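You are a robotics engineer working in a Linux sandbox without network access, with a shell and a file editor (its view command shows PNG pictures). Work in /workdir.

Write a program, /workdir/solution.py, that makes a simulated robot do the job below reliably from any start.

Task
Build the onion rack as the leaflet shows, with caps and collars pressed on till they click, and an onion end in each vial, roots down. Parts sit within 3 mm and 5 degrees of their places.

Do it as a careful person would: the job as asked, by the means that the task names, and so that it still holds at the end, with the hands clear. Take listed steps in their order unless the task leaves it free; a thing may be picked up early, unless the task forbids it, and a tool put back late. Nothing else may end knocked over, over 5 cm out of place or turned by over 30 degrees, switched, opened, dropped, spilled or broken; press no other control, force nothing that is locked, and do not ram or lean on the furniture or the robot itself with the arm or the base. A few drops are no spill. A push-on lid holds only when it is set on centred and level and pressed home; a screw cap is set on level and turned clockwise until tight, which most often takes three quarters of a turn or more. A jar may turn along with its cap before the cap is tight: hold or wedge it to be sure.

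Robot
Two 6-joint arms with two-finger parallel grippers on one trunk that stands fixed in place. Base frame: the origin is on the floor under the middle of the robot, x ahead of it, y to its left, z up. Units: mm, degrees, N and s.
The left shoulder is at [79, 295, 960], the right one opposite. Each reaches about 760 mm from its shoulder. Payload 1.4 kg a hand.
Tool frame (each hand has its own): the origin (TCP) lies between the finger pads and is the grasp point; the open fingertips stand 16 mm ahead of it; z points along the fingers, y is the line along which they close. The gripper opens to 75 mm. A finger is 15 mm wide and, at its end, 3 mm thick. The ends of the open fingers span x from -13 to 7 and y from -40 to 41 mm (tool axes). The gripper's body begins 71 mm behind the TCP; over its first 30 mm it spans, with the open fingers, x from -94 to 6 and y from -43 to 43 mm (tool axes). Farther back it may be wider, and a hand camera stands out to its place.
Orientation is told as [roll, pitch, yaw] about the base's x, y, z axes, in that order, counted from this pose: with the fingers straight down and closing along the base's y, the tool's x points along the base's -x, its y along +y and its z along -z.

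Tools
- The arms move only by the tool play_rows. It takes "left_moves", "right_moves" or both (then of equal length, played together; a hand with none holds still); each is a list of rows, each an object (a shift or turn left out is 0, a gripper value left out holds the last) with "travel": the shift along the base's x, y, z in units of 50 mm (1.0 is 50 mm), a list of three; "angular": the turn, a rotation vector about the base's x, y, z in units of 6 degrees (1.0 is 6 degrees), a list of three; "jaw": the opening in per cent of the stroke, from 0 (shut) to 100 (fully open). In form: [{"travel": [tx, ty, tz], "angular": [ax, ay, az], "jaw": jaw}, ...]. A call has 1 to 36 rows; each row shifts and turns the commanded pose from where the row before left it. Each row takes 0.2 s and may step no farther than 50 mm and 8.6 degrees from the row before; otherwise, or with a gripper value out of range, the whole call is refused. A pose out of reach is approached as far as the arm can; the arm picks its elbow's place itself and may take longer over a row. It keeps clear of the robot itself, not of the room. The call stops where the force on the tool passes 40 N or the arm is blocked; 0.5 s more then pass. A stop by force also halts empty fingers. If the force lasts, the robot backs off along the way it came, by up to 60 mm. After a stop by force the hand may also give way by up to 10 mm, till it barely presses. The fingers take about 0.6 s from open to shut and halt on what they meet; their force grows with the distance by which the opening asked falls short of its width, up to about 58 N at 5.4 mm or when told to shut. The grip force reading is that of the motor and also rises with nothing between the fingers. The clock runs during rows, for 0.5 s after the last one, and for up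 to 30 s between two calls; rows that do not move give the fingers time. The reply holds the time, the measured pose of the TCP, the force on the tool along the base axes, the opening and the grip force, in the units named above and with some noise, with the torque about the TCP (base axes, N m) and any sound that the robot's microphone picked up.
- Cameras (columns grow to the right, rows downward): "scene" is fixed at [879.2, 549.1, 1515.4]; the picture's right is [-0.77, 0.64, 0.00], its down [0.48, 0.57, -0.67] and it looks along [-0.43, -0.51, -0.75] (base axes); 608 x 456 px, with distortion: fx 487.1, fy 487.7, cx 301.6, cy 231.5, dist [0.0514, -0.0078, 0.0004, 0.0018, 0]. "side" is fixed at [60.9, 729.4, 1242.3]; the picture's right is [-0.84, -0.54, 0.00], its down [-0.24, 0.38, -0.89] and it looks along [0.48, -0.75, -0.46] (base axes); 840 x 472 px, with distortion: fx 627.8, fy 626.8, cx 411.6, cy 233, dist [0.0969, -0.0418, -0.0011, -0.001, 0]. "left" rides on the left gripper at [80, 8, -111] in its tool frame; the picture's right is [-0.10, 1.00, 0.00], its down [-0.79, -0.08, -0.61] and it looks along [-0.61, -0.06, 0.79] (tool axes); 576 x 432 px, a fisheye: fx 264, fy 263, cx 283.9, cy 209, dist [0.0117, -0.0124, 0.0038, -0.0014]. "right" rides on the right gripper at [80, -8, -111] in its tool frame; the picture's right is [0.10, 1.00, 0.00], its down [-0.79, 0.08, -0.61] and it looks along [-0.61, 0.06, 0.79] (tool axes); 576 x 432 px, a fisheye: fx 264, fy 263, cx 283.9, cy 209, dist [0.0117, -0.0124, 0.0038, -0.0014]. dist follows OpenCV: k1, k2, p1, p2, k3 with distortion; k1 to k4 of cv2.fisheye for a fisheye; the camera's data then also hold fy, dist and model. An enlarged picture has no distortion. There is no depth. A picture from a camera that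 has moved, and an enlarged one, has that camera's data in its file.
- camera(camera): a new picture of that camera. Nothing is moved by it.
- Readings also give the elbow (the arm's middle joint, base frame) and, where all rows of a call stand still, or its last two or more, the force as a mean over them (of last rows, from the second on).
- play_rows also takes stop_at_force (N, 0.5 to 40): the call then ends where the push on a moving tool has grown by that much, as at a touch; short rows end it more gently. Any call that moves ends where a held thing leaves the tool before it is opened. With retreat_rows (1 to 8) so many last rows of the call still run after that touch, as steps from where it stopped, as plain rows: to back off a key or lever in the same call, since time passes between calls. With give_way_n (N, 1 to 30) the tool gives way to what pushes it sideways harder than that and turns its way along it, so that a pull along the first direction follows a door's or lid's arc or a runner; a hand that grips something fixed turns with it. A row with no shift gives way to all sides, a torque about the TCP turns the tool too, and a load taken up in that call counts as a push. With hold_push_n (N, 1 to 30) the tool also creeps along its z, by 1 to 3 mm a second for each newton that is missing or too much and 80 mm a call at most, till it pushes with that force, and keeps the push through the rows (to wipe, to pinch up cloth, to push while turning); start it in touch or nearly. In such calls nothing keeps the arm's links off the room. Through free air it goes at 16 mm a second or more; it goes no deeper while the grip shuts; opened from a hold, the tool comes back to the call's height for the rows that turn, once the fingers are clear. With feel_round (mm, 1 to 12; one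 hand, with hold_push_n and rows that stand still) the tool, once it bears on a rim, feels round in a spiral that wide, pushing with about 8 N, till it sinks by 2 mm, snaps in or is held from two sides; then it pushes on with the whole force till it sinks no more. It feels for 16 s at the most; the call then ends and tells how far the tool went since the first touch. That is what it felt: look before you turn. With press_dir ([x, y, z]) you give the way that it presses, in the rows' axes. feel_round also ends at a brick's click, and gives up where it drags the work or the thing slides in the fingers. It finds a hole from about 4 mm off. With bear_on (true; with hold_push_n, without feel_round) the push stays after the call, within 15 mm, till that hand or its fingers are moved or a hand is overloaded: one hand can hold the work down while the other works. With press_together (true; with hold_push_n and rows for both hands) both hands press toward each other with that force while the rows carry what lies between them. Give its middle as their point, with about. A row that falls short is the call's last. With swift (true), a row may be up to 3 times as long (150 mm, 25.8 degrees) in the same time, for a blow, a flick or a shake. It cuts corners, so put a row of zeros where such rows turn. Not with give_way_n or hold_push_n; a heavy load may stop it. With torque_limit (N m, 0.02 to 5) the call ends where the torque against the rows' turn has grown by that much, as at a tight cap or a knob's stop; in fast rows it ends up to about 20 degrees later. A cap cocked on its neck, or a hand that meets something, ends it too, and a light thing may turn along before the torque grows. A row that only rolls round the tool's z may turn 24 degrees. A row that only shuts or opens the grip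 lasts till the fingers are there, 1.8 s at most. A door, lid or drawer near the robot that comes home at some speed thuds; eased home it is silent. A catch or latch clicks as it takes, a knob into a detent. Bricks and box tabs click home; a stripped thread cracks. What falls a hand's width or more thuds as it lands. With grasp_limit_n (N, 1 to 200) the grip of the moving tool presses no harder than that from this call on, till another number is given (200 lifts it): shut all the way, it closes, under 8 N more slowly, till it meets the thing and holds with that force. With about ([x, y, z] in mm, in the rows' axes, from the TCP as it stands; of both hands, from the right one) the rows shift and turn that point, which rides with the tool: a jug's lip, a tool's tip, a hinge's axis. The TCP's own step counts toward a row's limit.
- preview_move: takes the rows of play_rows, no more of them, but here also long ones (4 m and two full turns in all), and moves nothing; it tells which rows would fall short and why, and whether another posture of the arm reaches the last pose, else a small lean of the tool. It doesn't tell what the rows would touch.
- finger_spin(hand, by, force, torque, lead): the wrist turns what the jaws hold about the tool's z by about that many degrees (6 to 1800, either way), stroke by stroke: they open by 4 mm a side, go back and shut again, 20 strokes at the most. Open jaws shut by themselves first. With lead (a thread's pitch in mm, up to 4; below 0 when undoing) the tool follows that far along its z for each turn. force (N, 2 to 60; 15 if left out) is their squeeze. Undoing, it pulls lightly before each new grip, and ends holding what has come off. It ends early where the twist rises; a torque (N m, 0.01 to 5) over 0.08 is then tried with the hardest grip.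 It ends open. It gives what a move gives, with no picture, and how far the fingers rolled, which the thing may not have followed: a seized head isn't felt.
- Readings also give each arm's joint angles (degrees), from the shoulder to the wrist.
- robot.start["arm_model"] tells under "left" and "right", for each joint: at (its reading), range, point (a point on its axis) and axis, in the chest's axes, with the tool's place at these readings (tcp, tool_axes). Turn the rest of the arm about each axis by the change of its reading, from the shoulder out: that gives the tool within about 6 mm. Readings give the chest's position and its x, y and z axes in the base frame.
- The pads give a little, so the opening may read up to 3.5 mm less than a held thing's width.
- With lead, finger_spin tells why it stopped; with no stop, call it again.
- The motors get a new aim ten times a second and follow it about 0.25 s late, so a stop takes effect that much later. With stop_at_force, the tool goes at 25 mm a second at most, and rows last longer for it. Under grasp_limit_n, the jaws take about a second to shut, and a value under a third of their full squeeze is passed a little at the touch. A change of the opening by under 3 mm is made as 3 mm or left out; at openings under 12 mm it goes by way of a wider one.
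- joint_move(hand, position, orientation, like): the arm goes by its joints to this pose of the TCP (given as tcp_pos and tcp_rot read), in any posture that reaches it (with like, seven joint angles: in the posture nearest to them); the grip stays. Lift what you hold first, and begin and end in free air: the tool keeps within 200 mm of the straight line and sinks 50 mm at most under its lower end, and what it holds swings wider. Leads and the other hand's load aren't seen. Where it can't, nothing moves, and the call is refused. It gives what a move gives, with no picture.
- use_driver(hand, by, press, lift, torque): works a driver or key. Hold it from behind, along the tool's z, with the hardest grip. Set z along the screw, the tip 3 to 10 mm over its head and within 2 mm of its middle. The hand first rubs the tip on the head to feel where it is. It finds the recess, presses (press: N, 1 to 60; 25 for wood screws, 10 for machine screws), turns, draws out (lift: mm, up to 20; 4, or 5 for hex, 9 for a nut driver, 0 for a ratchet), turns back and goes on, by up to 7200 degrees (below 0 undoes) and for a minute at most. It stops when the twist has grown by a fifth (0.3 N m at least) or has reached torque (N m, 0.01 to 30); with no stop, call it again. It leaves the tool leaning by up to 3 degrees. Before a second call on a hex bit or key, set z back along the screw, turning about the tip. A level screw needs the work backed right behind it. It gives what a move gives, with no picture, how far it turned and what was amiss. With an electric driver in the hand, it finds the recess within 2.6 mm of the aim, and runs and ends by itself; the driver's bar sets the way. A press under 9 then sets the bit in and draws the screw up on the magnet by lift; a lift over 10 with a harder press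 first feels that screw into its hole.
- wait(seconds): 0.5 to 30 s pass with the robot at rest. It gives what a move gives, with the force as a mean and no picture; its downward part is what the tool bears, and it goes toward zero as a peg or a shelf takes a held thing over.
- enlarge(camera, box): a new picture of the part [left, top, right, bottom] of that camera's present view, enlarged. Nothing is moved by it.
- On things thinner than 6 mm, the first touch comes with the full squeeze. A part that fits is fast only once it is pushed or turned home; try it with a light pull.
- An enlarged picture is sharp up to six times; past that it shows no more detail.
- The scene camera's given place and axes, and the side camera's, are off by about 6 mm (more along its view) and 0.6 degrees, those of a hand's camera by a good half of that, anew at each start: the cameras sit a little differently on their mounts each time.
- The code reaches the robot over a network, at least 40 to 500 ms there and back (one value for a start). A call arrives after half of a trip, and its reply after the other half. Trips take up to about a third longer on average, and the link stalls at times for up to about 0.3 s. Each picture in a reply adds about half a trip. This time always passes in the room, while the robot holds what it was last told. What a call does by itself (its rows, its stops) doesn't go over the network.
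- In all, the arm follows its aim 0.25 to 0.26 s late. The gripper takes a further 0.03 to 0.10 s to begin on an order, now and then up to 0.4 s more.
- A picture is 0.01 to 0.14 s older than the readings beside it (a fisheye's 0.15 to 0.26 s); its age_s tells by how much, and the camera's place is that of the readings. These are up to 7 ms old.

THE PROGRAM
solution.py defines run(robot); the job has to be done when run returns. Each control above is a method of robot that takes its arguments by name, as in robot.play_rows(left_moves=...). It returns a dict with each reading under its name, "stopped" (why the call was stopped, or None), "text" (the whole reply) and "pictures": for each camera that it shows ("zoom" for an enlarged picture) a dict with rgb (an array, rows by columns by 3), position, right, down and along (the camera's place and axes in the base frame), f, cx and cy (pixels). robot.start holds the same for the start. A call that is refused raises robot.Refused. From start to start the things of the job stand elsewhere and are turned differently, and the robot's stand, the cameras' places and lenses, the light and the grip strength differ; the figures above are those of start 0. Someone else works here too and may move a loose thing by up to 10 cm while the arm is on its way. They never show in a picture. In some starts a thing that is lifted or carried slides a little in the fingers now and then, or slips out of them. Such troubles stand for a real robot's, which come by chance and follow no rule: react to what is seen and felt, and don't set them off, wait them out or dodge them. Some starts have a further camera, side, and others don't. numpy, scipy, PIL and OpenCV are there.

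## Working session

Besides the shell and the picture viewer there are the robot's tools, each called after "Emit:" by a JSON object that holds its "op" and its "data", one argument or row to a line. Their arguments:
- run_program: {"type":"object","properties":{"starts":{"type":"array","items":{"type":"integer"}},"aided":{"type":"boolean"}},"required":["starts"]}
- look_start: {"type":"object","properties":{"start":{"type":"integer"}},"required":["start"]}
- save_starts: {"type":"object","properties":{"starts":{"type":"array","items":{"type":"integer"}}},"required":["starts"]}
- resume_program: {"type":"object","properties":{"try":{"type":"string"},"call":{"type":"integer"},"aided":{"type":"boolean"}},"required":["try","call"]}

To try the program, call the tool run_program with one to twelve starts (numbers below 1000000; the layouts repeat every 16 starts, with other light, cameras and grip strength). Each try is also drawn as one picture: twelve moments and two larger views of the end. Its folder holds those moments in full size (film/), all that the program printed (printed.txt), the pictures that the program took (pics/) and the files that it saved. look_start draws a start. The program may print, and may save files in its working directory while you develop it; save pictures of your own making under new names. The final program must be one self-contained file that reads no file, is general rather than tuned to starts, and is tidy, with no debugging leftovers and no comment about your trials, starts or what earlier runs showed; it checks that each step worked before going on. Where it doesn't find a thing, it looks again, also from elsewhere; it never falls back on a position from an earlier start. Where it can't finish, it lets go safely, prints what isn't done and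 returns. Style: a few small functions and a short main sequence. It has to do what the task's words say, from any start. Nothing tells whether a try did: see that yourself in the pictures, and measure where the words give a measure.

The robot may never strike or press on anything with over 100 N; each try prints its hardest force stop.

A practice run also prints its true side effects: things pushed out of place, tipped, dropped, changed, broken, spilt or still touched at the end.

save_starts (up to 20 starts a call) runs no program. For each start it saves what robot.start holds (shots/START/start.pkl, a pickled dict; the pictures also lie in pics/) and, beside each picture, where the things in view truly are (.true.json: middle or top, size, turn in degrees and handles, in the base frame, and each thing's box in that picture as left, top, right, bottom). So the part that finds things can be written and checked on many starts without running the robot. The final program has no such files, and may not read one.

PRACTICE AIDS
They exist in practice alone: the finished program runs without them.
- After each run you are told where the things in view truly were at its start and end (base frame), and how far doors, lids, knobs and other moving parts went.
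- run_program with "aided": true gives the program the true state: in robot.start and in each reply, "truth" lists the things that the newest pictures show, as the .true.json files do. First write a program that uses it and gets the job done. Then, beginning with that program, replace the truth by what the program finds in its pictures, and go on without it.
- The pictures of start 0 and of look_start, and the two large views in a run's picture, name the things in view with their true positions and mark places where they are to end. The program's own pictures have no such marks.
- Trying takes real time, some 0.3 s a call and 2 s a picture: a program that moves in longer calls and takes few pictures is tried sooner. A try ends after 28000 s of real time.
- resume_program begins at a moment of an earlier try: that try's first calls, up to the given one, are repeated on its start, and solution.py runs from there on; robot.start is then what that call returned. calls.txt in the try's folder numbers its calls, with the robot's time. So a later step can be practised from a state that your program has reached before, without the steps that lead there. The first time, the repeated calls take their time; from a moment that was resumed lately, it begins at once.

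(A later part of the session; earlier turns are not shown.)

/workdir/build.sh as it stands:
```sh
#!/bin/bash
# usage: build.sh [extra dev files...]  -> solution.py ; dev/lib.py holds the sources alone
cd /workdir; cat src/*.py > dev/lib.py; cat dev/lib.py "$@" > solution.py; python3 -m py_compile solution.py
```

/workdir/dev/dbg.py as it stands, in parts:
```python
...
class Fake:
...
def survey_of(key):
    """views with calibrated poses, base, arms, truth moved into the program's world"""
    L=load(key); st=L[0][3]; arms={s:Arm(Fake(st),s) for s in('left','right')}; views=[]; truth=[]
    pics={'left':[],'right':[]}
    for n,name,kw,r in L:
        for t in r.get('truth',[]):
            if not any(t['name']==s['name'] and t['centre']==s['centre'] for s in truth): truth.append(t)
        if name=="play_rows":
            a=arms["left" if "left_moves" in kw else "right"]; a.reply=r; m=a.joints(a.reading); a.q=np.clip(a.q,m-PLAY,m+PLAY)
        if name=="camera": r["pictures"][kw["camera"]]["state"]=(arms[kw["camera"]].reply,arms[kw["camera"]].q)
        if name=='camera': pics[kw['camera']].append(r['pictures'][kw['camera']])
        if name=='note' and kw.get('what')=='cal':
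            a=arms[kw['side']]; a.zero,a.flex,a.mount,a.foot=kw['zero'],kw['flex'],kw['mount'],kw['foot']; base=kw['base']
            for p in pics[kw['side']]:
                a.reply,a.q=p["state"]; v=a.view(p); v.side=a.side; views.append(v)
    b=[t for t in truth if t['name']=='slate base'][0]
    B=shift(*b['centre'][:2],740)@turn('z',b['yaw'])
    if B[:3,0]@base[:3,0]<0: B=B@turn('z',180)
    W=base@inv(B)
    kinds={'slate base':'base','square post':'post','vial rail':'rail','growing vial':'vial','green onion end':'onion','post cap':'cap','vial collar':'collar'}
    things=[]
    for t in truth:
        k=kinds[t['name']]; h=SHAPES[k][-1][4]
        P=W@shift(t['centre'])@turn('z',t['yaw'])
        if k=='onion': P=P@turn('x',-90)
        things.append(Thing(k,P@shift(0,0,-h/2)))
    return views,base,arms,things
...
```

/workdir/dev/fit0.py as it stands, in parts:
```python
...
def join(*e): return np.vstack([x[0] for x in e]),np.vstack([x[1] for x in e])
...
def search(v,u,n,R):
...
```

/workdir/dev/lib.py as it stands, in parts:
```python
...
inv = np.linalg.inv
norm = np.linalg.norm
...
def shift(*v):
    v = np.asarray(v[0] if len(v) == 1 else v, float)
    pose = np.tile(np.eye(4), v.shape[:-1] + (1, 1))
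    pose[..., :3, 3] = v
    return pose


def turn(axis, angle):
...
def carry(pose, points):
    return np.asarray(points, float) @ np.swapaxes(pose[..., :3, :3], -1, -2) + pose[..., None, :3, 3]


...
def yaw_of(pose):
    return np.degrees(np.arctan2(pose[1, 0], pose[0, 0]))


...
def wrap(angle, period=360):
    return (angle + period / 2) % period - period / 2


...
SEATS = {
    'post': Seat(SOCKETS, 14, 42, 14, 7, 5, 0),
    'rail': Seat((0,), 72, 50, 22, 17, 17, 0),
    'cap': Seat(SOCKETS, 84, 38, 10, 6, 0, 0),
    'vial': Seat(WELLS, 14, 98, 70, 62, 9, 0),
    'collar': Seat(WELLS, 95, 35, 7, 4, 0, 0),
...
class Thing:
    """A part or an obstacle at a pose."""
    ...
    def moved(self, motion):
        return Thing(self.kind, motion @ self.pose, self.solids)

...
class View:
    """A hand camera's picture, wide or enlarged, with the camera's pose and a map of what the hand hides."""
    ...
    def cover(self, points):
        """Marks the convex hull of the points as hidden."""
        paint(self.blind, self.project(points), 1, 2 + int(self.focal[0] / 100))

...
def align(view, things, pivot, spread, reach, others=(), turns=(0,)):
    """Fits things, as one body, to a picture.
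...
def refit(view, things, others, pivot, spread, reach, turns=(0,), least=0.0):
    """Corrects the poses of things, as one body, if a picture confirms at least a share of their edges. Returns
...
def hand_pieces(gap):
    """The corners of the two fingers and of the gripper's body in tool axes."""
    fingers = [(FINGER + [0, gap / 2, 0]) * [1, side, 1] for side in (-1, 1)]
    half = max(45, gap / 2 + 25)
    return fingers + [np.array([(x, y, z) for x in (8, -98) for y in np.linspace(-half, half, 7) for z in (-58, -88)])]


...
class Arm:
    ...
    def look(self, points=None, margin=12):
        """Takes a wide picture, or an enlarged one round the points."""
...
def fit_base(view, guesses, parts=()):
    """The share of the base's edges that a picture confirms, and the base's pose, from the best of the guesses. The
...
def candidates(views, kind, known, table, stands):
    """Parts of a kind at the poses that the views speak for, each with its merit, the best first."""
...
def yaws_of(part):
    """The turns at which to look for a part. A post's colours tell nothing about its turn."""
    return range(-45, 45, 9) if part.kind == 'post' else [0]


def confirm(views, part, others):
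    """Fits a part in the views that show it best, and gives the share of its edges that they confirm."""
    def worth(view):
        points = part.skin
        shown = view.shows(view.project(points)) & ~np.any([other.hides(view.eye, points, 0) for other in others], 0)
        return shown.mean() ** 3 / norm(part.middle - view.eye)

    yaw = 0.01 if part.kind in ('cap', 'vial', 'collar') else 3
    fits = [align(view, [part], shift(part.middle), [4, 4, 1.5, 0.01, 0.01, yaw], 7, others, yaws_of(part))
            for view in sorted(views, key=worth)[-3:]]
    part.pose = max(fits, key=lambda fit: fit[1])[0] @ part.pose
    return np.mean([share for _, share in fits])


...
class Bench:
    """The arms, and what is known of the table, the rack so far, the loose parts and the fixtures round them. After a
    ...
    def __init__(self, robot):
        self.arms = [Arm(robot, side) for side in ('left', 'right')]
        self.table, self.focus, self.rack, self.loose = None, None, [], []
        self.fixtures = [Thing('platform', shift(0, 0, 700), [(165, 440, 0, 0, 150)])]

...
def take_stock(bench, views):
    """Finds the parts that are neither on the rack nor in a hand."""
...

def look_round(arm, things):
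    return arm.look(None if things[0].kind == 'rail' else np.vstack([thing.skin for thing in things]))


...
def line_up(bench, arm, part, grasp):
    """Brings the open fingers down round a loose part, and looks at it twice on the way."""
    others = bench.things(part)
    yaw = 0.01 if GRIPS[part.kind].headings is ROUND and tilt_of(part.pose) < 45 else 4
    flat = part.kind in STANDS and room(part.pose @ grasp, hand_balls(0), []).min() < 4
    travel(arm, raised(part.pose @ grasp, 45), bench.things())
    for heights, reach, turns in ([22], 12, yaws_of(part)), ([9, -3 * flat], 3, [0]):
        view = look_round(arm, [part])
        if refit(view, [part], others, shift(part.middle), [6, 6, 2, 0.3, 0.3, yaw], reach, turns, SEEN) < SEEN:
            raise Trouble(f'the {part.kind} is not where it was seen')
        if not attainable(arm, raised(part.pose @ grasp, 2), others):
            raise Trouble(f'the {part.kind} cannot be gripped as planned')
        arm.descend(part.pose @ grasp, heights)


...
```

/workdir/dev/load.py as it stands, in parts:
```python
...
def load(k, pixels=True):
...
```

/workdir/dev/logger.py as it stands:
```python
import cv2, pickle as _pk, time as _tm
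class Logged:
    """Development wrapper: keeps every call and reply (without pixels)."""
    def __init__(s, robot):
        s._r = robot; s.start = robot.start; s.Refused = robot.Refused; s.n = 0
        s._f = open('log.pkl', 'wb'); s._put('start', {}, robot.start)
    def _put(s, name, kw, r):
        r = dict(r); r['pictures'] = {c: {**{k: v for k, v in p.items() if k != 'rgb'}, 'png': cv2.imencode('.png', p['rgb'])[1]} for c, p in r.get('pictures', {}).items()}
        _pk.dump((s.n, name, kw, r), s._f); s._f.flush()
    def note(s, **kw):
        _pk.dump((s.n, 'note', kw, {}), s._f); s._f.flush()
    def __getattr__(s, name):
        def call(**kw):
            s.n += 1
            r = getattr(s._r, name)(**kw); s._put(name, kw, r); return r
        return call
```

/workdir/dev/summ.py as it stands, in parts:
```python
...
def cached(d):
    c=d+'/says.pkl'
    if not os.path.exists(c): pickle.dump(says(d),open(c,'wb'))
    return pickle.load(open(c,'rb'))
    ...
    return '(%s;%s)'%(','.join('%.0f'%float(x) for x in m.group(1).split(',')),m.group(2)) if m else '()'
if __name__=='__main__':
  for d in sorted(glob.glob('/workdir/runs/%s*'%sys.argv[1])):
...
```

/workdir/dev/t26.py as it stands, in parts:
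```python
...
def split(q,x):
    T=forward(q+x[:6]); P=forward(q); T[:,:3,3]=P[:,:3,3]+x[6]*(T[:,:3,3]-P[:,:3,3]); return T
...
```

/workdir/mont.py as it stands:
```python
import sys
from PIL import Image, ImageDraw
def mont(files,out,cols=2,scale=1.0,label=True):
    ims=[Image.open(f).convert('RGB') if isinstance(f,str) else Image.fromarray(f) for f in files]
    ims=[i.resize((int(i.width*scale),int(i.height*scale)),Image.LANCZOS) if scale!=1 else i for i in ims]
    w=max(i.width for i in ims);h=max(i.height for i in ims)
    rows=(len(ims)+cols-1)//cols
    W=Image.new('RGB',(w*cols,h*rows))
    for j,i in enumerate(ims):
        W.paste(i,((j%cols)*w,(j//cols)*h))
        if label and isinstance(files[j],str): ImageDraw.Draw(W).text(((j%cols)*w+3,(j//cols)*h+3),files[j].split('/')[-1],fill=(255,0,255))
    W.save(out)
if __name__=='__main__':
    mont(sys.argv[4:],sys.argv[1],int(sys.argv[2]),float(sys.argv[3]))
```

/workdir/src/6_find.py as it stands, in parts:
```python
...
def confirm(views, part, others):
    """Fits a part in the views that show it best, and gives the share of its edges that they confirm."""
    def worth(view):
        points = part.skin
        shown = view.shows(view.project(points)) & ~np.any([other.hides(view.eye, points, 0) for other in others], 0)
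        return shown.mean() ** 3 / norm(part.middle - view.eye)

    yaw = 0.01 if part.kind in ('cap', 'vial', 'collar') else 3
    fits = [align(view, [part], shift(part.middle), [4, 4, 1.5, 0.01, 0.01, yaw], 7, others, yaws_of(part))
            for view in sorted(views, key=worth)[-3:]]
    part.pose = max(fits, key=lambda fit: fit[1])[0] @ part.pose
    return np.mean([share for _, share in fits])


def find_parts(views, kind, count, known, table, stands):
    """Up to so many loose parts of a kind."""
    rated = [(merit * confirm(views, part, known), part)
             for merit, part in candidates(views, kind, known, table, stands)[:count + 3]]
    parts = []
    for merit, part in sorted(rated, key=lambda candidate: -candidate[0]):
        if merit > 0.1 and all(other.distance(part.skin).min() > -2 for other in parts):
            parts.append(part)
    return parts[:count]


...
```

```bash
cd /workdir/dev; export OMP_NUM_THREADS=1 OPENBLAS_NUM_THREADS=1; cat load.py; cat > t_stock.py <<'E'
"""t_stock.py RUN_startS...: redo the first take_stock and fit_base of a logged run, compare with the truth"""
from dbg import *
import time,lib
KINDS={'slate base':'base','square post':'post','vial rail':'rail','growing vial':'vial','green onion end':'onion','post cap':'cap','vial collar':'collar'}
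def stock(key,which=0):
    pics={}; truth=[]; k=0
    for n,name,kw,r in load(key):
        if name=='start': st=r
        for t in r.get('truth',[]):
            truth=[s for s in truth if not(s['name']==t['name'] and norm(np.subtract(s['centre'],t['centre']))<15)]+[t]
        if name=='camera': pics[n]=r['pictures'][kw['camera']]
        if name=='note' and kw.get('what')=='stock':
            if k==which: break
            k+=1
    views=[]
    for num,pose,tool,gap in kw['views']:
        v=View(pics[num]); v.pose=pose; views.append(v)
        for piece in hand_pieces(gap): v.cover(carry(tool,piece))
    things=[Thing(*t) for t in kw['things']]
    b=Bench(Fake(st)); b.rack=things[:kw['rack']]; b.table=Thing('table',*kw['table']); b.fixtures=[t for t in things if t.kind in('leaflet','wall','platform')]
    return b,views,truth
if __name__=='__main__':
  for key in sys.argv[1:]:
    b,views,truth=stock(key); t0=time.time()
    sh=[fit_base(v,[b.rack[0].pose])[0] for v in views]; t1=time.time()
    print(key,'base',' '.join('%.0f'%(100*s) for s in sh),'%.0fs'%(t1-t0))
    B=[t for t in truth if t['name']=='slate base'][0]; B=shift(*B['centre'][:2],740)@turn('z',B['yaw'])
    if B[:3,0]@b.rack[0].pose[:3,0]<0: B=B@turn('z',180)
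    W=b.rack[0].pose@inv(B); log=[]; c0=lib.confirm; cand0=lib.candidates; cm={}
    def cand(*a):
        r=cand0(*a); cm.update({p:m for m,p in r}); return r
    def conf(v,p,o):
        s=c0(v,p,o); log.append((p,s)); return s
    lib.confirm=conf; lib.candidates=cand; take_stock(b,views); lib.confirm=c0; lib.candidates=cand0
    for kind in SEATS:
        T=[(carry(W,[t['centre']])[0],t['yaw']+yaw_of(W)) for t in truth if KINDS[t['name']]==kind]; o=[]
        for p,s in log:
            if p.kind==kind:
                c,y=min(T,key=lambda t:norm(t[0]-p.middle)); d=norm((c-p.middle)[:2])
                o.append('%s%.0fx%.0f:%s'%('+' if p in b.loose else '-',100*cm[p],100*s,('%.0f'%d+('/%.0f'%wrap(yaw_of(p.pose)-y,90) if kind=='post' else '')) if d<30 else 'X'))
        print('  ',kind,*o,end=';')
    print(' %.0fs'%(time.time()-t1),flush=True)
E
(python3 t_stock.py 017_start3{2,3,4,5} > /tmp/p1.txt 2>&1 & python3 t_stock.py 017_start3{6,7,8,9} > /tmp/p2.txt 2>&1; wait); cat /tmp/p1.txt /tmp/p2.txt
```

```text
import cv2, pickle, glob, os, numpy as np
from PIL import Image
def rundir(k):
    return sorted(glob.glob(f'/workdir/runs/{k}*'))[0] if isinstance(k,str) else sorted(glob.glob(f'/workdir/runs/{k:03d}_*'))[0]
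def load(k, pixels=True):
    d=rundir(k); out=[]; cnt={}
    with open(d+'/log.pkl','rb') as f:
        while True:
            try: n,name,kw,r=pickle.load(f)
            except EOFError: break
            if pixels:
                for c,p in r.get('pictures',{}).items():
                    if 'png' in p: p['rgb']=cv2.imdecode(p['png'],1)
                    else:
                        k=cnt.get(c,0); cnt[c]=k+1
                        p['rgb']=np.array(Image.open(sorted(glob.glob(f'{d}/pics/*_{c}.png'))[k]).convert('RGB'))
            out.append((n,name,kw,r))
    return out
017_start32 base 90 78 76 83 91 74 83 78 90 96 89 79 93 96 84 92 85 96 8s
   post +66x70:1/-1 +63x72:4/-0;   rail +65x77:1 -17x13:X -17x18:X -14x14:X;   cap +73x70:14 +58x51:19 -25x49:X -23x38:X;   vial +74x50:4 +73x43:8 +61x42:7 +52x46:11 -42x33:X -40x36:X -37x38:X;   collar +85x84:1 +83x87:2 +83x80:X +79x67:X -23x34:X -20x35:X -18x31:X;   onion +45x63:3 -40x29:X +40x66:6 +40x64:15 +38x57:4 -36x29:X -35x32:X; 11s
017_start33 base 95 97 88 95 95 86 92 88 96 98 98 93 97 96 85 95 94 99 8s
   post +66x77:0/1 +59x73:6/1;   rail +72x85:1 -20x15:X -20x16:X -20x15:X;   cap +79x87:3 +74x74:13 -26x33:X -26x50:X;   vial +74x43:7 +72x48:5 +63x50:3 +49x55:5 -41x29:X -41x35:X -36x37:X;   collar +82x83:X +80x68:3 +77x69:0 +73x65:X -27x44:X -26x39:X -24x38:X;   onion +51x69:1 +50x59:1 +47x62:2 -46x31:X +46x62:3 -44x37:X -42x32:X; 12s
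017_start34 base 94 88 81 87 96 77 92 82 94 97 97 95 96 97 90 95 90 98 7s
   post +61x79:4/1 +57x79:9/0;   rail +71x81:3 -20x21:X -20x18:X -17x16:X;   cap +76x76:11 +67x69:13 -29x32:X -26x37:X;   vial +69x50:3 +69x42:9 +54x43:7 +50x44:3 -38x23:X -37x34:X -36x28:X;   collar +83x79:2 +82x77:X +80x76:3 +79x70:X -29x33:X -28x36:X -26x33:X;   onion +52x70:4 +52x60:6 +51x75:5 +51x70:4 -46x41:X -46x37:X -46x29:X; 11s
017_start35 base 97 94 90 94 99 85 96 88 98 96 94 89 90 95 87 92 80 95 7s
   post +68x70:3/1 +60x66:4/1;   rail +72x81:2 -25x20:X -21x18:X -21x15:X;   cap +74x87:13 +64x71:6 -34x43:X -10x33:X;   vial +73x49:2 +71x47:7 +68x53:1 +51x49:3 -38x37:X -36x33:X -33x36:X;   collar +83x76:X +80x74:2 +79x78:X +78x65:11 -23x30:X -22x31:X -21x33:X;   onion +44x75:3 +41x66:4 +41x64:3 +41x65:2 -39x26:X -37x31:X -36x31:X; 11s
017_start36 base 96 93 90 97 86 89 96 96 98 97 97 94 94 96 88 96 93 96 8s
   post +58x78:3/-0 +54x78:1/1;   rail +69x91:3 -19x17:X -19x17:X -18x21:X;   cap +75x86:6 +73x78:6 -33x44:X -30x38:X;   vial +69x51:4 +65x48:2 +60x51:4 +50x52:3 -38x31:X -38x32:X -37x31:X;   collar +80x88:1 +79x81:3 +77x78:X +76x76:X -25x34:X -23x39:X -20x37:X;   onion +45x75:4 +45x67:4 +42x66:4 -41x32:X -39x34:X +38x65:4 -36x31:X; 13s
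017_start37 base 84 80 74 81 89 81 88 77 86 97 92 85 91 95 85 95 91 95 7s
   post +67x65:3/2 +65x72:2/-1;   rail +67x75:1 -26x15:X -16x16:X -16x12:X;   cap +75x74:10 +71x81:13 -22x46:X -22x32:X;   vial +67x46:2 +66x44:14 +61x45:3 +47x44:4 -35x33:X -35x29:X -33x26:X;   collar +84x83:1 +81x80:X +79x76:X +71x64:3 -25x30:X -22x33:X -20x33:X;   onion +51x59:2 +49x67:3 -46x38:X +46x74:1 -45x32:X +43x61:13 -42x36:X; 11s
017_start38 base 96 86 85 92 97 89 92 84 95 89 80 73 85 89 75 83 77 89 7s
   post +67x65:1/0 +60x82:4/-2;   rail +72x73:2 -18x16:X -14x22:X -14x14:X;   cap +69x85:20 +69x77:5 -31x46:X -29x37:X;   vial +61x57:2 +61x45:3 +57x51:4 +50x52:5 -44x33:X -41x27:X -41x36:X;   collar +85x70:2 +82x82:1 +78x64:X +75x65:X -27x33:X -23x35:X -23x35:X;   onion +46x57:5 +45x60:1 +45x60:4 +45x62:3 -41x33:X -40x33:X -38x33:X; 11s
017_start39 base 93 93 86 92 94 87 94 82 93 92 76 78 80 80 78 82 80 90 8s
   post +60x75:3/1 +51x67:2/0;   rail +68x82:3 -17x22:X -15x16:X -15x14:X;   cap +68x74:8 +58x60:12 -26x42:X -26x46:X;   vial +64x48:1 +61x42:8 +60x52:1 +42x44:6 -36x35:X -35x33:30 -35x31:X;   collar +83x83:X +82x73:1 +77x70:7 +62x45:X -22x31:X -22x28:X -21x32:X;   onion +46x59:5 +46x70:4 +46x57:6 +45x57:6 -42x35:X -40x30:X -40x36:X; 11s
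```

```bash
cd /workdir/dev; export OMP_NUM_THREADS=1 OPENBLAS_NUM_THREADS=1; python3 - <<'E'
from summ import *
import numpy as np
from collections import defaultdict
D=defaultdict(list)
for s in range(32,40):
    for n,t in cached(f'/workdir/runs/017_start{s}'):
        if t.startswith('PLAN'): kind=t.split()[1]; at=re.search(r'\[(.*?)\]',t).group(1).split()[:2]
        if 'picked' in t:
            v=np.array(re.search(r'moved \[(.*?)\]',t).group(1).split(),float); D[kind].append(np.hypot(*v[:2]))
            if np.hypot(*v[:2])>9: print(s,kind,at,v,end='; ')
print()
for k,v in D.items(): print(k,len(v),np.percentile(v,[50,90,100]).round(1))
E
```

```text
33 rail ['570', '-69'] [ 8.2 -4.5  1.3]; 33 cap ['496', '93'] [11.9 -5.4  4.1]; 34 onion ['578', '-402'] [-9.9 -1.9  6.6]; 34 onion ['430', '237'] [-9.9 -5.8 -2.4]; 34 onion ['588', '-440'] [-9.9 -2.8  7.6]; 34 onion ['599', '-480'] [-11.6  -1.6   7.3]; 35 onion ['604', '-420'] [-9.5  0.3  9.1]; 36 onion ['490', '-447'] [-10.7   0.3  11. ]; 37 onion ['604', '-386'] [-9.3 -2.1 -5.2]; 37 onion ['604', '-348'] [-10.5  -6.2  -0.1]; 37 onion ['604', '-305'] [-9.7 -5.7  7.4]; 39 rail ['576', '3'] [ 7.5 -9.1  5.5]; 
post 18 [3.5 5.5 6.4]
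rail 8 [ 2.9 10.1 11.8]
cap 21 [ 5.9  8.5 13.1]
vial 30 [4.9 7.7 8.8]
collar 24 [2.4 5.1 8. ]
onion 39 [ 5.1 10.8 12.2]
```

```bash
cd /workdir/dev; export OMP_NUM_THREADS=1 OPENBLAS_NUM_THREADS=1; cat > t34.py <<'E'
from t_stock import *
for key in ['017_start32','017_start34','017_start38']:
    b,views,truth=stock(key)
    B=[t for t in truth if t['name']=='slate base'][0]; B=shift(*B['centre'][:2],740)@turn('z',B['yaw'])
    if B[:3,0]@b.rack[0].pose[:3,0]<0: B=B@turn('z',180)
    W=b.rack[0].pose@inv(B); known=b.rack
    for m,p in candidates(views,'cap',known,b.table,[])[:2]:
        c=min((carry(W,[t['centre']])[0] for t in truth if t['name']=='post cap'),key=lambda c:norm(c-p.middle))
        o=[]
        for v in views:
            mv,s=align(v,[p],shift(p.middle),[4,4,1.5,.01,.01,.01],7,known)
            if s>.6: o.append('%.0f:%s'%(norm(v.eye-p.middle),(p.moved(mv).middle-c).round().astype(int).tolist()))
        print(key,c.round(),'cand',(p.middle-c).round(),*o)
E
python3 t34.py | cut -c1-330
```

```text
017_start32 [512. 299. 749.] cand [-1.  3. -0.] 342:[3, 3, -7] 427:[1, 2, -3] 541:[4, 8, -5] 501:[-1, 10, -2] 356:[10, 10, -4] 485:[-1, 5, 0]
017_start32 [776. 240. 749.] cand [ 3.  2. -0.] 544:[18, 6, -2] 582:[8, 9, -4]
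017_start34 [568.  64. 749.] cand [-2.  2. -0.] 391:[5, 1, -7] 447:[4, 1, -7] 246:[1, 0, -3] 416:[7, -1, -6] 420:[6, 6, -4] 532:[1, 3, -5] 598:[-3, 2, -5] 442:[5, 12, -5] 550:[-1, 3, -2] 557:[1, 4, 1] 381:[10, 5, -4] 417:[2, 4, -5]
017_start34 [672. 130. 749.] cand [ 2.  4. -0.] 468:[3, 3, -3] 504:[9, 1, -6] 630:[2, 3, -5] 702:[-3, 1, -6] 487:[11, 7, -3] 520:[3, 5, -5]
017_start38 [459. 226. 749.] cand [ 1.  1. -0.] 357:[6, 3, -6] 332:[4, 2, -6] 376:[1, 0, 0] 375:[7, 0, -5] 492:[10, 8, -5] 368:[5, 4, -7] 350:[16, 13, -2] 414:[6, 10, -7]
017_start38 [550. 225. 749.] cand [ 2.  2. -0.] 403:[7, 3, -6] 370:[5, 2, -7] 442:[-3, 2, -2] 435:[9, 0, -6] 550:[11, 7, -5] 413:[6, 4, -7] 478:[4, 3, -1] 420:[21, 13, -2] 449:[8, 9, -7]
```

```bash
cd /workdir && sed -i 's/\[4, 4, 1.5, 0.01, 0.01, yaw\], 7/[4, 4, 0.3, 0.01, 0.01, yaw], 7/; s/if merit > 0.1 and all(other/if merit > 0.16 and all(other/' src/6_find.py && ./build.sh dev/logger.py dev/hooks.py; cd dev; export OMP_NUM_THREADS=1 OPENBLAS_NUM_THREADS=1; (python3 t_stock.py 017_start3{2,3,4,5} > /tmp/p1.txt 2>&1 & python3 t_stock.py 017_start3{6,7,8,9} > /tmp/p2.txt 2>&1; wait); cat /tmp/p1.txt /tmp/p2.txt | grep -v base | sed -E 's/ -[0-9]+x[0-9]+:X//g'
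```

```text
   post +66x70:1/-1 +63x69:1/-1;   rail +65x74:0;   cap +73x61:9 +58x48:15;   vial +73x42:9 +73x48:3 +61x42:6 +52x45:16 -37x38:30;   collar +85x83:1 +83x87:2 +83x79:X +79x66:X;   onion +45x62:2 +40x65:4 +40x62:16 +38x57:3; 10s
   post +66x77:0/1 +59x69:1/1;   rail +72x85:1;   cap +79x71:5 +74x62:6;   vial +74x43:7 +72x47:4 +63x50:3 +49x54:6;   collar +82x78:X +80x68:3 +77x68:1 +73x65:X;   onion +51x68:1 +50x59:2 +47x57:14 +46x63:2; 11s
   post +61x78:4/1 +57x77:9/0;   rail +71x78:1;   cap +76x61:6 +67x61:8;   vial +69x47:4 +69x41:9 +53x43:6 +50x44:3;   collar +83x78:2 +82x77:X +80x75:3 +79x69:X;   onion +52x69:4 +52x59:4 +51x74:4 +51x69:3; 11s
   post +68x70:3/1 +60x65:9/-1;   rail +72x79:2;   cap +74x71:3 +64x60:4;   vial +73x48:2 +72x47:6 +68x53:2 +51x49:4;   collar +83x75:X +80x72:2 +79x77:X +78x65:15;   onion +44x74:1 +41x66:4 +41x64:3 +41x64:3; 11s
   post +58x77:2/-0 +54x77:1/1;   rail +69x89:3;   cap +75x71:2 +73x64:2;   vial +68x49:4 +65x47:3 +60x50:5 +50x52:3;   collar +80x83:1 +79x78:3 +77x78:X +76x75:X;   onion +45x75:3 +45x67:3 +42x64:4 +38x65:4; 11s
   post +67x65:4/1 +65x69:3/-1;   rail +67x72:2;   cap +75x62:7 +71x63:9;   vial +67x46:3 +66x44:14 +61x45:3 +47x44:4;   collar +84x81:1 +81x80:X +79x75:X +71x64:2;   onion +51x58:2 +49x67:2 +46x74:0 +43x61:14; 11s
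   post +67x62:1/0 +60x80:5/-2;   rail +72x65:2;   cap +69x75:17 +69x60:4;   vial +61x56:1 +61x42:3 +57x51:4 +50x51:5;   collar +85x69:1 +82x82:1 +78x63:X +75x64:X;   onion +46x57:4 +45x60:2 +45x59:3 +45x62:2; 11s
   post +60x74:1/-2 +51x66:2/0;   rail +68x81:3;   cap +68x57:5 +58x51:4;   vial +64x47:3 +61x41:7 +60x51:1 +42x44:6 -35x33:29;   collar +83x83:X +82x72:1 +77x68:7 +62x44:X;   onion +46x58:6 +46x67:1 +46x56:6 +45x56:6; 11s
```

```bash
cd /workdir && python3 - <<'E'
def sub(path, old, new, count=1):
    s=open(path).read()
    assert s.count(old)>=1, (path, old[:50])
    open(path,'w').write(s.replace(old,new,count))
sub('src/6_find.py',"""    part.pose = max(fits, key=lambda fit: fit[1])[0] @ part.pose
""","""    middle = np.median([part.moved(move).middle for move, _ in fits], axis=0)
    part.pose = max(fits, key=lambda fit: fit[1])[0] @ part.pose
    part.pose = shift(middle - part.middle) @ part.pose
""")
p='src/8_handle.py'
sub(p,"""def look_round(arm, things):
    return arm.look(None if things[0].kind == 'rail' else np.vstack([thing.skin for thing in things]))""",
"""def look_round(arm, things, margin=12):
    return arm.look(None if things[0].kind == 'rail' else np.vstack([thing.skin for thing in things]), margin)""")
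sub(p,"""([22], 12, yaws_of(part))""","""([22], 16, yaws_of(part))""")
sub(p,"""        view = look_round(arm, [part])
        if refit(view, [part], others""","""        view = look_round(arm, [part], 8 + 1.5 * reach)
        if refit(view, [part], others""")
E
./build.sh dev/logger.py dev/hooks.py; cd dev; export OMP_NUM_THREADS=1 OPENBLAS_NUM_THREADS=1; (python3 t_stock.py 017_start3{2,3,4,5} > /tmp/p1.txt 2>&1 & python3 t_stock.py 017_start3{6,7,8,9} > /tmp/p2.txt 2>&1; wait); cat /tmp/p1.txt /tmp/p2.txt | grep -v base | sed -E 's/ -[0-9]+x[0-9]+:X//g; s/\+[0-9]+x[0-9]+://g'; python3 -m pyflakes ../dev/lib.py 2>&1 | head
```

```text
   post 0/-1 3/-1;   rail 1;   cap 4 6;   vial 0 3 3 9;   collar 1 1 X X;   onion 3 4 3 3; 11s
   post 0/1 2/1;   rail 1;   cap 1 2;   vial 4 3 4 3;   collar X 2 0 X;   onion 1 1 8 1; 12s
   post 4/1 5/0;   rail 1;   cap 2 5;   vial 1 4 6 4;   collar 2 X 3 X;   onion 4 5 4 4; 12s
   post 2/1 3/-1;   rail 2;   cap 1 2;   vial 1 1 2 3;   collar X 2 X 3;   onion 1 4 3 3; 11s
   post 1/-0 1/1;   rail 1;   cap 1 1;   vial 2 4 2 5;   collar 2 3 X X;   onion 3 5 10 4; 12s
   post 2/1 2/-1;   rail 1;   cap 2 3;   vial 1 3 2 2;   collar 1 X X 3;   onion 7 3 2 5; 11s
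   post 1/0 1/-2;   rail 2;   cap 5 1;   vial 1 4 4 5 -41x37:28;   collar 1 1 X X;   onion 2 3 2 2; 12s
   post 2/-2 8/0;   rail 4;   cap 2 3;   vial 2 6 1 6;   collar X 1 3 X;   onion 1 1 5 6; 11s
python3.13: No module named pyflakes
```

```bash
cd /workdir && df -h . | tail -1 && du -sh runs
```

```text
/dev/vda        252G  4.3G   77G   6% /
2.5G	runs
```

Emit:
{"op": "run_program", "data": {
  "starts": [40,41,42,43,44,45,46,47],
  "aided": true
}}

```text
start 40: the program ran to its end; ended at 1655 s after 711 calls; force stops 0; side effects: none; picture: runs/019_start40/film.png
truly, at the start (base frame, mm): slate base middle [515.0, -61.0, 754.0], turned -89.0 degrees; square post middle [428.0, 24.0, 780.0], turned -13.0 degrees; square post middle [401.0, 107.0, 780.0], turned -15.0 degrees; vial rail middle [617.0, -97.0, 758.0], turned -91.0 degrees; growing vial middle [351.0, 302.0, 784.0], turned 76.0 degrees; green onion end middle [581.0, -302.0, 759.0], turned -89.0 degrees; growing vial middle [339.0, 146.0, 784.0], turned -111.0 degrees; green onion end middle [581.0, -342.0, 759.0], turned -89.0 degrees; growing vial middle [555.0, 262.0, 784.0], turned 97.0 degrees; green onion end middle [581.0, -382.0, 759.0], turned -89.0 degrees; growing vial middle [438.0, 207.0, 784.0], turned 148.0 degrees; green onion end middle [582.0, -422.0, 759.0], turned -89.0 degrees; post cap middle [531.0, 169.0, 749.0], turned -61.0 degrees; post cap middle [592.0, 107.0, 749.0], turned 100.0 degrees; vial collar middle [428.0, -108.0, 749.0], turned 73.0 degrees; vial collar middle [423.0, -204.0, 749.0], turned 104.0 degrees
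truly, at the end (base frame, mm): slate base middle [515.0, -61.0, 754.0], turned -89.0 degrees; square post middle [517.0, -193.0, 794.0], turned -89.0 degrees; square post middle [513.0, 71.0, 794.0], turned 1.0 degrees; vial rail middle [515.0, -61.0, 818.0], turned -89.0 degrees; growing vial middle [516.0, -146.0, 798.0], turned 50.0 degrees; green onion end middle [513.0, -35.0, 827.0], turned -114.0 degrees; growing vial middle [516.0, -89.0, 798.0], turned -133.0 degrees; green onion end middle [516.0, -89.0, 827.0], turned -89.0 degrees; growing vial middle [514.0, 23.0, 798.0], turned 60.0 degrees; green onion end middle [516.0, 21.0, 827.0], turned -145.0 degrees; growing vial middle [515.0, -33.0, 798.0], turned 123.0 degrees; green onion end middle [515.0, -143.0, 827.0], turned -145.0 degrees; post cap middle [513.0, 71.0, 833.0], turned -80.0 degrees; post cap middle [517.0, -193.0, 833.0], turned 112.0 degrees; vial collar middle [514.0, 23.0, 845.0], turned 104.0 degrees; vial collar middle [516.0, -146.0, 845.0], turned 118.0 degrees
Looking again: the onion does not go into its place.
Looking again: the onion does not go into its place.
The rack is built.

start 41: the program ran to its end; ended at 1391 s after 631 calls; force stops 0; side effects: none; picture: runs/019_start41/film.png
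truly, at the start (base frame, mm): slate base middle [410.0, 12.0, 754.0], turned -89.0 degrees; square post middle [782.0, 214.0, 780.0], turned 64.0 degrees; square post middle [545.0, 228.0, 780.0], turned -36.0 degrees; vial rail middle [565.0, 34.0, 758.0], turned -87.0 degrees; growing vial middle [287.0, 384.0, 784.0], turned -91.0 degrees; green onion end middle [459.0, -205.0, 759.0], turned -72.0 degrees; growing vial middle [301.0, 250.0, 784.0], turned 63.0 degrees; green onion end middle [472.0, -243.0, 759.0], turned -72.0 degrees; growing vial middle [437.0, 373.0, 784.0], turned -23.0 degrees; green onion end middle [484.0, -281.0, 759.0], turned -72.0 degrees; growing vial middle [415.0, 297.0, 784.0], turned -151.0 degrees; green onion end middle [497.0, -319.0, 759.0], turned -72.0 degrees; post cap middle [496.0, 178.0, 749.0], turned -68.0 degrees; post cap middle [638.0, 257.0, 749.0], turned -152.0 degrees; vial collar middle [528.0, -408.0, 749.0], turned 177.0 degrees; vial collar middle [312.0, 81.0, 749.0], turned -81.0 degrees
truly, at the end (base frame, mm): slate base middle [410.0, 12.0, 754.0], turned -89.0 degrees; square post middle [413.0, -120.0, 794.0], turned 1.0 degrees; square post middle [408.0, 144.0, 794.0], turned 1.0 degrees; vial rail middle [410.0, 12.0, 818.0], turned -89.0 degrees; growing vial middle [412.0, -72.0, 798.0], turned -150.0 degrees; green onion end middle [409.0, 97.0, 827.0], turned -44.0 degrees; growing vial middle [411.0, -16.0, 798.0], turned 32.0 degrees; green onion end middle [407.0, 40.0, 827.0], turned -91.0 degrees; growing vial middle [410.0, 40.0, 798.0], turned -73.0 degrees; green onion end middle [411.0, -16.0, 826.0], turned -30.0 degrees; growing vial middle [409.0, 96.0, 798.0], turned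 165.0 degrees; green onion end middle [410.0, -72.0, 827.0], turned 23.0 degrees; post cap middle [408.0, 144.0, 833.0], turned -77.0 degrees; post cap middle [413.0, -120.0, 833.0], turned 169.0 degrees; vial collar middle [412.0, -72.0, 845.0], turned -140.0 degrees; vial collar middle [411.0, -16.0, 845.0], turned -116.0 degrees
Looking again: the rack is not where it was seen.
Looking again: the onion cannot be put in as it now sits in the hand.
Looking again: the onion is not where it was seen.
The rack is built.

start 42: the program ran to its end; ended at 1308 s after 600 calls; force stops 0; side effects: none; picture: runs/019_start42/film.png
truly, at the start (base frame, mm): slate base middle [451.0, -95.0, 754.0], turned -83.0 degrees; square post middle [292.0, 75.0, 780.0], turned 53.0 degrees; square post middle [559.0, 318.0, 780.0], turned -117.0 degrees; vial rail middle [567.0, -69.0, 758.0], turned -88.0 degrees; growing vial middle [306.0, 292.0, 784.0], turned -32.0 degrees; green onion end middle [433.0, -353.0, 759.0], turned -83.0 degrees; growing vial middle [348.0, 100.0, 784.0], turned -55.0 degrees; green onion end middle [438.0, -392.0, 759.0], turned -83.0 degrees; growing vial middle [519.0, 263.0, 784.0], turned 27.0 degrees; green onion end middle [444.0, -432.0, 759.0], turned -83.0 degrees; growing vial middle [429.0, 157.0, 784.0], turned -22.0 degrees; green onion end middle [449.0, -472.0, 759.0], turned -83.0 degrees; post cap middle [467.0, 104.0, 749.0], turned -8.0 degrees; post cap middle [597.0, 206.0, 749.0], turned 153.0 degrees; vial collar middle [319.0, -383.0, 749.0], turned -90.0 degrees; vial collar middle [272.0, -44.0, 749.0], turned -106.0 degrees
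truly, at the end (base frame, mm): slate base middle [451.0, -95.0, 754.0], turned -83.0 degrees; square post middle [468.0, -226.0, 794.0], turned 7.0 degrees; square post middle [435.0, 36.0, 794.0], turned -83.0 degrees; vial rail middle [451.0, -95.0, 818.0], turned -83.0 degrees; growing vial middle [461.0, -178.0, 798.0], turned -68.0 degrees; green onion end middle [462.0, -179.0, 826.0], turned 82.0 degrees; growing vial middle [455.0, -122.0, 798.0], turned -92.0 degrees; green onion end middle [456.0, -123.0, 826.0], turned -156.0 degrees; growing vial middle [448.0, -67.0, 798.0], turned -7.0 degrees; green onion end middle [446.0, -65.0, 827.0], turned -97.0 degrees; growing vial middle [441.0, -11.0, 798.0], turned -41.0 degrees; green onion end middle [439.0, -13.0, 826.0], turned -92.0 degrees; post cap middle [468.0, -226.0, 833.0], turned -114.0 degrees; post cap middle [435.0, 36.0, 833.0], turned 132.0 degrees; vial collar middle [461.0, -178.0, 845.0], turned -73.0 degrees; vial collar middle [441.0, -11.0, 845.0], turned -92.0 degrees
Looking again: the cap is not where it was seen.
Looking again: the cap is not where it was seen.
Looking again: the onion slipped out of the fingers.
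Looking again: the fingers did not close properly on the onion.
The rack is built.

start 43: the program ran to its end; ended at 1185 s after 576 calls; force stops 0; side effects: none; picture: runs/019_start43/film.png
truly, at the start (base frame, mm): slate base middle [396.0, 55.0, 754.0], turned 108.0 degrees; square post middle [552.0, 11.0, 780.0], turned 16.0 degrees; square post middle [610.0, 357.0, 780.0], turned 147.0 degrees; vial rail middle [617.0, -30.0, 758.0], turned -90.0 degrees; growing vial middle [328.0, 341.0, 784.0], turned 146.0 degrees; green onion end middle [477.0, -223.0, 759.0], turned -100.0 degrees; growing vial middle [406.0, 276.0, 784.0], turned -113.0 degrees; green onion end middle [470.0, -263.0, 759.0], turned -100.0 degrees; growing vial middle [484.0, 363.0, 784.0], turned -64.0 degrees; green onion end middle [464.0, -302.0, 759.0], turned -100.0 degrees; growing vial middle [531.0, 220.0, 784.0], turned -88.0 degrees; green onion end middle [457.0, -341.0, 759.0], turned -100.0 degrees; post cap middle [604.0, 251.0, 749.0], turned -119.0 degrees; post cap middle [537.0, 164.0, 749.0], turned 100.0 degrees; vial collar middle [340.0, -289.0, 749.0], turned -154.0 degrees; vial collar middle [431.0, -456.0, 749.0], turned 166.0 degrees
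truly, at the end (base frame, mm): slate base middle [396.0, 55.0, 754.0], turned 108.0 degrees; square post middle [437.0, -71.0, 794.0], turned 18.0 degrees; square post middle [356.0, 180.0, 794.0], turned -162.0 degrees; vial rail middle [396.0, 54.0, 818.0], turned -72.0 degrees; growing vial middle [388.0, 82.0, 798.0], turned 100.0 degrees; green onion end middle [406.0, 29.0, 826.0], turned -26.0 degrees; growing vial middle [370.0, 135.0, 798.0], turned -144.0 degrees; green onion end middle [422.0, -25.0, 826.0], turned 75.0 degrees; growing vial middle [405.0, 28.0, 798.0], turned -119.0 degrees; green onion end middle [386.0, 80.0, 827.0], turned -74.0 degrees; growing vial middle [422.0, -26.0, 798.0], turned -121.0 degrees; green onion end middle [372.0, 136.0, 827.0], turned -57.0 degrees; post cap middle [437.0, -71.0, 833.0], turned -160.0 degrees; post cap middle [356.0, 180.0, 833.0], turned 128.0 degrees; vial collar middle [370.0, 135.0, 845.0], turned -36.0 degrees; vial collar middle [388.0, 82.0, 845.0], turned -126.0 degrees
Looking again: the onion slipped out of the fingers.
Looking again: the fingers did not close properly on the onion.
Looking again: the fingers did not close properly on the onion.
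The rack is built.

start 44: the program ran to its end; ended at 1085 s after 529 calls; force stops 0; side effects: none; picture: runs/019_start44/film.png
truly, at the start (base frame, mm): slate base middle [506.0, -56.0, 754.0], turned -88.0 degrees; square post middle [418.0, -6.0, 780.0], turned 107.0 degrees; square post middle [502.0, 235.0, 780.0], turned -7.0 degrees; vial rail middle [622.0, -103.0, 758.0], turned -87.0 degrees; growing vial middle [350.0, 284.0, 784.0], turned -72.0 degrees; green onion end middle [454.0, -295.0, 759.0], turned -69.0 degrees; growing vial middle [387.0, 176.0, 784.0], turned -87.0 degrees; green onion end middle [469.0, -332.0, 759.0], turned -69.0 degrees; growing vial middle [472.0, 294.0, 784.0], turned -67.0 degrees; green onion end middle [484.0, -370.0, 759.0], turned -69.0 degrees; growing vial middle [495.0, 167.0, 784.0], turned 152.0 degrees; green onion end middle [498.0, -407.0, 759.0], turned -69.0 degrees; post cap middle [558.0, 135.0, 749.0], turned 157.0 degrees; post cap middle [634.0, 118.0, 749.0], turned -161.0 degrees; vial collar middle [346.0, -30.0, 749.0], turned -88.0 degrees; vial collar middle [654.0, -374.0, 749.0], turned 135.0 degrees
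truly, at the end (base frame, mm): slate base middle [506.0, -56.0, 754.0], turned -88.0 degrees; square post middle [511.0, -189.0, 794.0], turned 93.0 degrees; square post middle [501.0, 75.0, 794.0], turned 2.0 degrees; vial rail middle [505.0, -57.0, 818.0], turned -88.0 degrees; growing vial middle [509.0, -141.0, 798.0], turned -107.0 degrees; green onion end middle [507.0, -86.0, 827.0], turned -101.0 degrees; growing vial middle [507.0, -85.0, 798.0], turned -103.0 degrees; green onion end middle [503.0, 27.0, 827.0], turned -69.0 degrees; growing vial middle [503.0, 27.0, 798.0], turned -111.0 degrees; green onion end middle [507.0, -27.0, 827.0], turned -81.0 degrees; growing vial middle [504.0, -29.0, 798.0], turned 135.0 degrees; green onion end middle [510.0, -140.0, 826.0], turned -56.0 degrees; post cap middle [501.0, 75.0, 833.0], turned 119.0 degrees; post cap middle [511.0, -189.0, 833.0], turned -168.0 degrees; vial collar middle [503.0, 27.0, 845.0], turned -69.0 degrees; vial collar middle [504.0, -29.0, 845.0], turned 172.0 degrees
The rack is built.

start 45: the program ran to its end; ended at 1616 s after 769 calls; force stops 0; side effects: none; picture: runs/019_start45/film.png
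truly, at the start (base frame, mm): slate base middle [513.0, -101.0, 754.0], turned 78.0 degrees; square post middle [570.0, 195.0, 780.0], turned -35.0 degrees; square post middle [674.0, 234.0, 780.0], turned 151.0 degrees; vial rail middle [671.0, -71.0, 758.0], turned -90.0 degrees; growing vial middle [395.0, 319.0, 784.0], turned -87.0 degrees; green onion end middle [552.0, -335.0, 759.0], turned -96.0 degrees; growing vial middle [497.0, 116.0, 784.0], turned -60.0 degrees; green onion end middle [548.0, -375.0, 759.0], turned -96.0 degrees; growing vial middle [481.0, 268.0, 784.0], turned -176.0 degrees; green onion end middle [544.0, -414.0, 759.0], turned -96.0 degrees; growing vial middle [500.0, 208.0, 784.0], turned 67.0 degrees; green onion end middle [539.0, -454.0, 759.0], turned -96.0 degrees; post cap middle [650.0, 168.0, 749.0], turned -51.0 degrees; post cap middle [634.0, 115.0, 749.0], turned 92.0 degrees; vial collar middle [426.0, -461.0, 749.0], turned -14.0 degrees; vial collar middle [392.0, -235.0, 749.0], turned 102.0 degrees
truly, at the end (base frame, mm): slate base middle [513.0, -101.0, 754.0], turned 78.0 degrees; square post middle [542.0, 28.0, 794.0], turned -12.0 degrees; square post middle [486.0, -230.0, 794.0], turned 168.0 degrees; vial rail middle [514.0, -100.0, 818.0], turned -102.0 degrees; growing vial middle [496.0, -183.0, 798.0], turned -97.0 degrees; green onion end middle [509.0, -130.0, 826.0], turned 127.0 degrees; growing vial middle [531.0, -18.0, 798.0], turned -67.0 degrees; green onion end middle [517.0, -73.0, 827.0], turned -126.0 degrees; growing vial middle [508.0, -128.0, 798.0], turned 145.0 degrees; green onion end middle [494.0, -183.0, 827.0], turned -125.0 degrees; growing vial middle [520.0,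 -74.0, 798.0], turned 46.0 degrees; green onion end middle [531.0, -19.0, 826.0], turned -87.0 degrees; post cap middle [486.0, -230.0, 833.0], turned -65.0 degrees; post cap middle [542.0, 28.0, 833.0], turned 79.0 degrees; vial collar middle [496.0, -183.0, 845.0], turned 22.0 degrees; vial collar middle [520.0, -74.0, 845.0], turned 140.0 degrees
Looking again: the fingers did not close properly on the rail.
Looking again: the onion is not where it was seen.
Looking again: the onion does not go into its place.
Looking again: the onion does not go into its place.
The rack is built.

start 46: the program ran to its end; ended at 918 s after 457 calls; force stops 0; side effects: none; picture: runs/019_start46/film.png
truly, at the start (base frame, mm): slate base middle [462.0, -95.0, 754.0], turned 95.0 degrees; square post middle [527.0, 219.0, 780.0], turned -2.0 degrees; square post middle [368.0, 40.0, 780.0], turned 171.0 degrees; vial rail middle [638.0, -103.0, 758.0], turned -89.0 degrees; growing vial middle [356.0, 309.0, 784.0], turned 100.0 degrees; green onion end middle [524.0, -336.0, 759.0], turned -124.0 degrees; growing vial middle [335.0, 125.0, 784.0], turned -64.0 degrees; green onion end middle [502.0, -370.0, 759.0], turned -124.0 degrees; growing vial middle [385.0, 247.0, 784.0], turned -82.0 degrees; green onion end middle [479.0, -403.0, 759.0], turned -124.0 degrees; growing vial middle [497.0, 124.0, 784.0], turned -168.0 degrees; green onion end middle [457.0, -436.0, 759.0], turned -124.0 degrees; post cap middle [544.0, 115.0, 749.0], turned 90.0 degrees; post cap middle [635.0, 148.0, 749.0], turned 133.0 degrees; vial collar middle [349.0, -241.0, 749.0], turned 19.0 degrees; vial collar middle [325.0, -486.0, 749.0], turned 158.0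 degrees
truly, at the end (base frame, mm): slate base middle [462.0, -95.0, 754.0], turned 95.0 degrees; square post middle [450.0, 36.0, 794.0], turned 5.0 degrees; square post middle [475.0, -226.0, 794.0], turned 95.0 degrees; vial rail middle [462.0, -96.0, 818.0], turned -85.0 degrees; growing vial middle [470.0, -179.0, 798.0], turned 32.0 degrees; green onion end middle [472.0, -177.0, 827.0], turned -66.0 degrees; growing vial middle [465.0, -123.0, 798.0], turned -97.0 degrees; green onion end middle [461.0, -68.0, 826.0], turned -109.0 degrees; growing vial middle [460.0, -67.0, 798.0], turned -116.0 degrees; green onion end middle [456.0, -12.0, 827.0], turned -83.0 degrees; growing vial middle [455.0, -11.0, 798.0], turned 170.0 degrees; green onion end middle [466.0, -125.0, 827.0], turned -126.0 degrees; post cap middle [475.0, -226.0, 833.0], turned 38.0 degrees; post cap middle [450.0, 36.0, 833.0], turned 118.0 degrees; vial collar middle [460.0, -67.0, 845.0], turned 35.0 degrees; vial collar middle [470.0, -179.0, 845.0], turned -157.0 degrees
Looking again: the collar is not where it was seen.
The rack is built.

start 47: the program ran to its end; ended at 1023 s after 535 calls; force stops 0; side effects: none; picture: runs/019_start47/film.png
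truly, at the start (base frame, mm): slate base middle [449.0, -111.0, 754.0], turned 77.0 degrees; square post middle [351.0, 92.0, 780.0], turned 55.0 degrees; square post middle [615.0, 199.0, 780.0], turned 76.0 degrees; vial rail middle [625.0, -96.0, 758.0], turned -92.0 degrees; growing vial middle [360.0, 248.0, 784.0], turned 162.0 degrees; green onion end middle [540.0, -391.0, 759.0], turned -79.0 degrees; growing vial middle [394.0, 183.0, 784.0], turned -104.0 degrees; green onion end middle [548.0, -430.0, 759.0], turned -79.0 degrees; growing vial middle [517.0, 233.0, 784.0], turned -60.0 degrees; green onion end middle [556.0, -470.0, 759.0], turned -79.0 degrees; growing vial middle [464.0, 146.0, 784.0], turned -70.0 degrees; green onion end middle [565.0, -509.0, 759.0], turned -79.0 degrees; post cap middle [630.0, 108.0, 749.0], turned 34.0 degrees; post cap middle [560.0, 70.0, 749.0], turned 113.0 degrees; vial collar middle [419.0, -535.0, 749.0], turned 55.0 degrees; vial collar middle [364.0, -369.0, 749.0], turned -68.0 degrees
truly, at the end (base frame, mm): slate base middle [449.0, -111.0, 754.0], turned 77.0 degrees; square post middle [420.0, -239.0, 794.0], turned -13.0 degrees; square post middle [479.0, 18.0, 794.0], turned 77.0 degrees; vial rail middle [449.0, -110.0, 818.0], turned -103.0 degrees; growing vial middle [430.0, -193.0, 798.0], turned 141.0 degrees; green onion end middle [466.0, -30.0, 826.0], turned -84.0 degrees; growing vial middle [443.0, -138.0, 798.0], turned -135.0 degrees; green onion end middle [456.0, -84.0, 826.0], turned -90.0 degrees; growing vial middle [455.0, -84.0, 798.0], turned -91.0 degrees; green onion end middle [440.0, -137.0, 827.0], turned -101.0 degrees; growing vial middle [468.0, -29.0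, 798.0], turned -96.0 degrees; green onion end middle [431.0, -192.0, 827.0], turned -149.0 degrees; post cap middle [420.0, -239.0, 833.0], turned 12.0 degrees; post cap middle [479.0, 18.0, 833.0], turned 91.0 degrees; vial collar middle [430.0, -192.0, 845.0], turned 104.0 degrees; vial collar middle [455.0, -84.0, 845.0], turned -32.0 degrees
Looking again: the onion cannot be put in as it now sits in the hand.
The rack is built.
```

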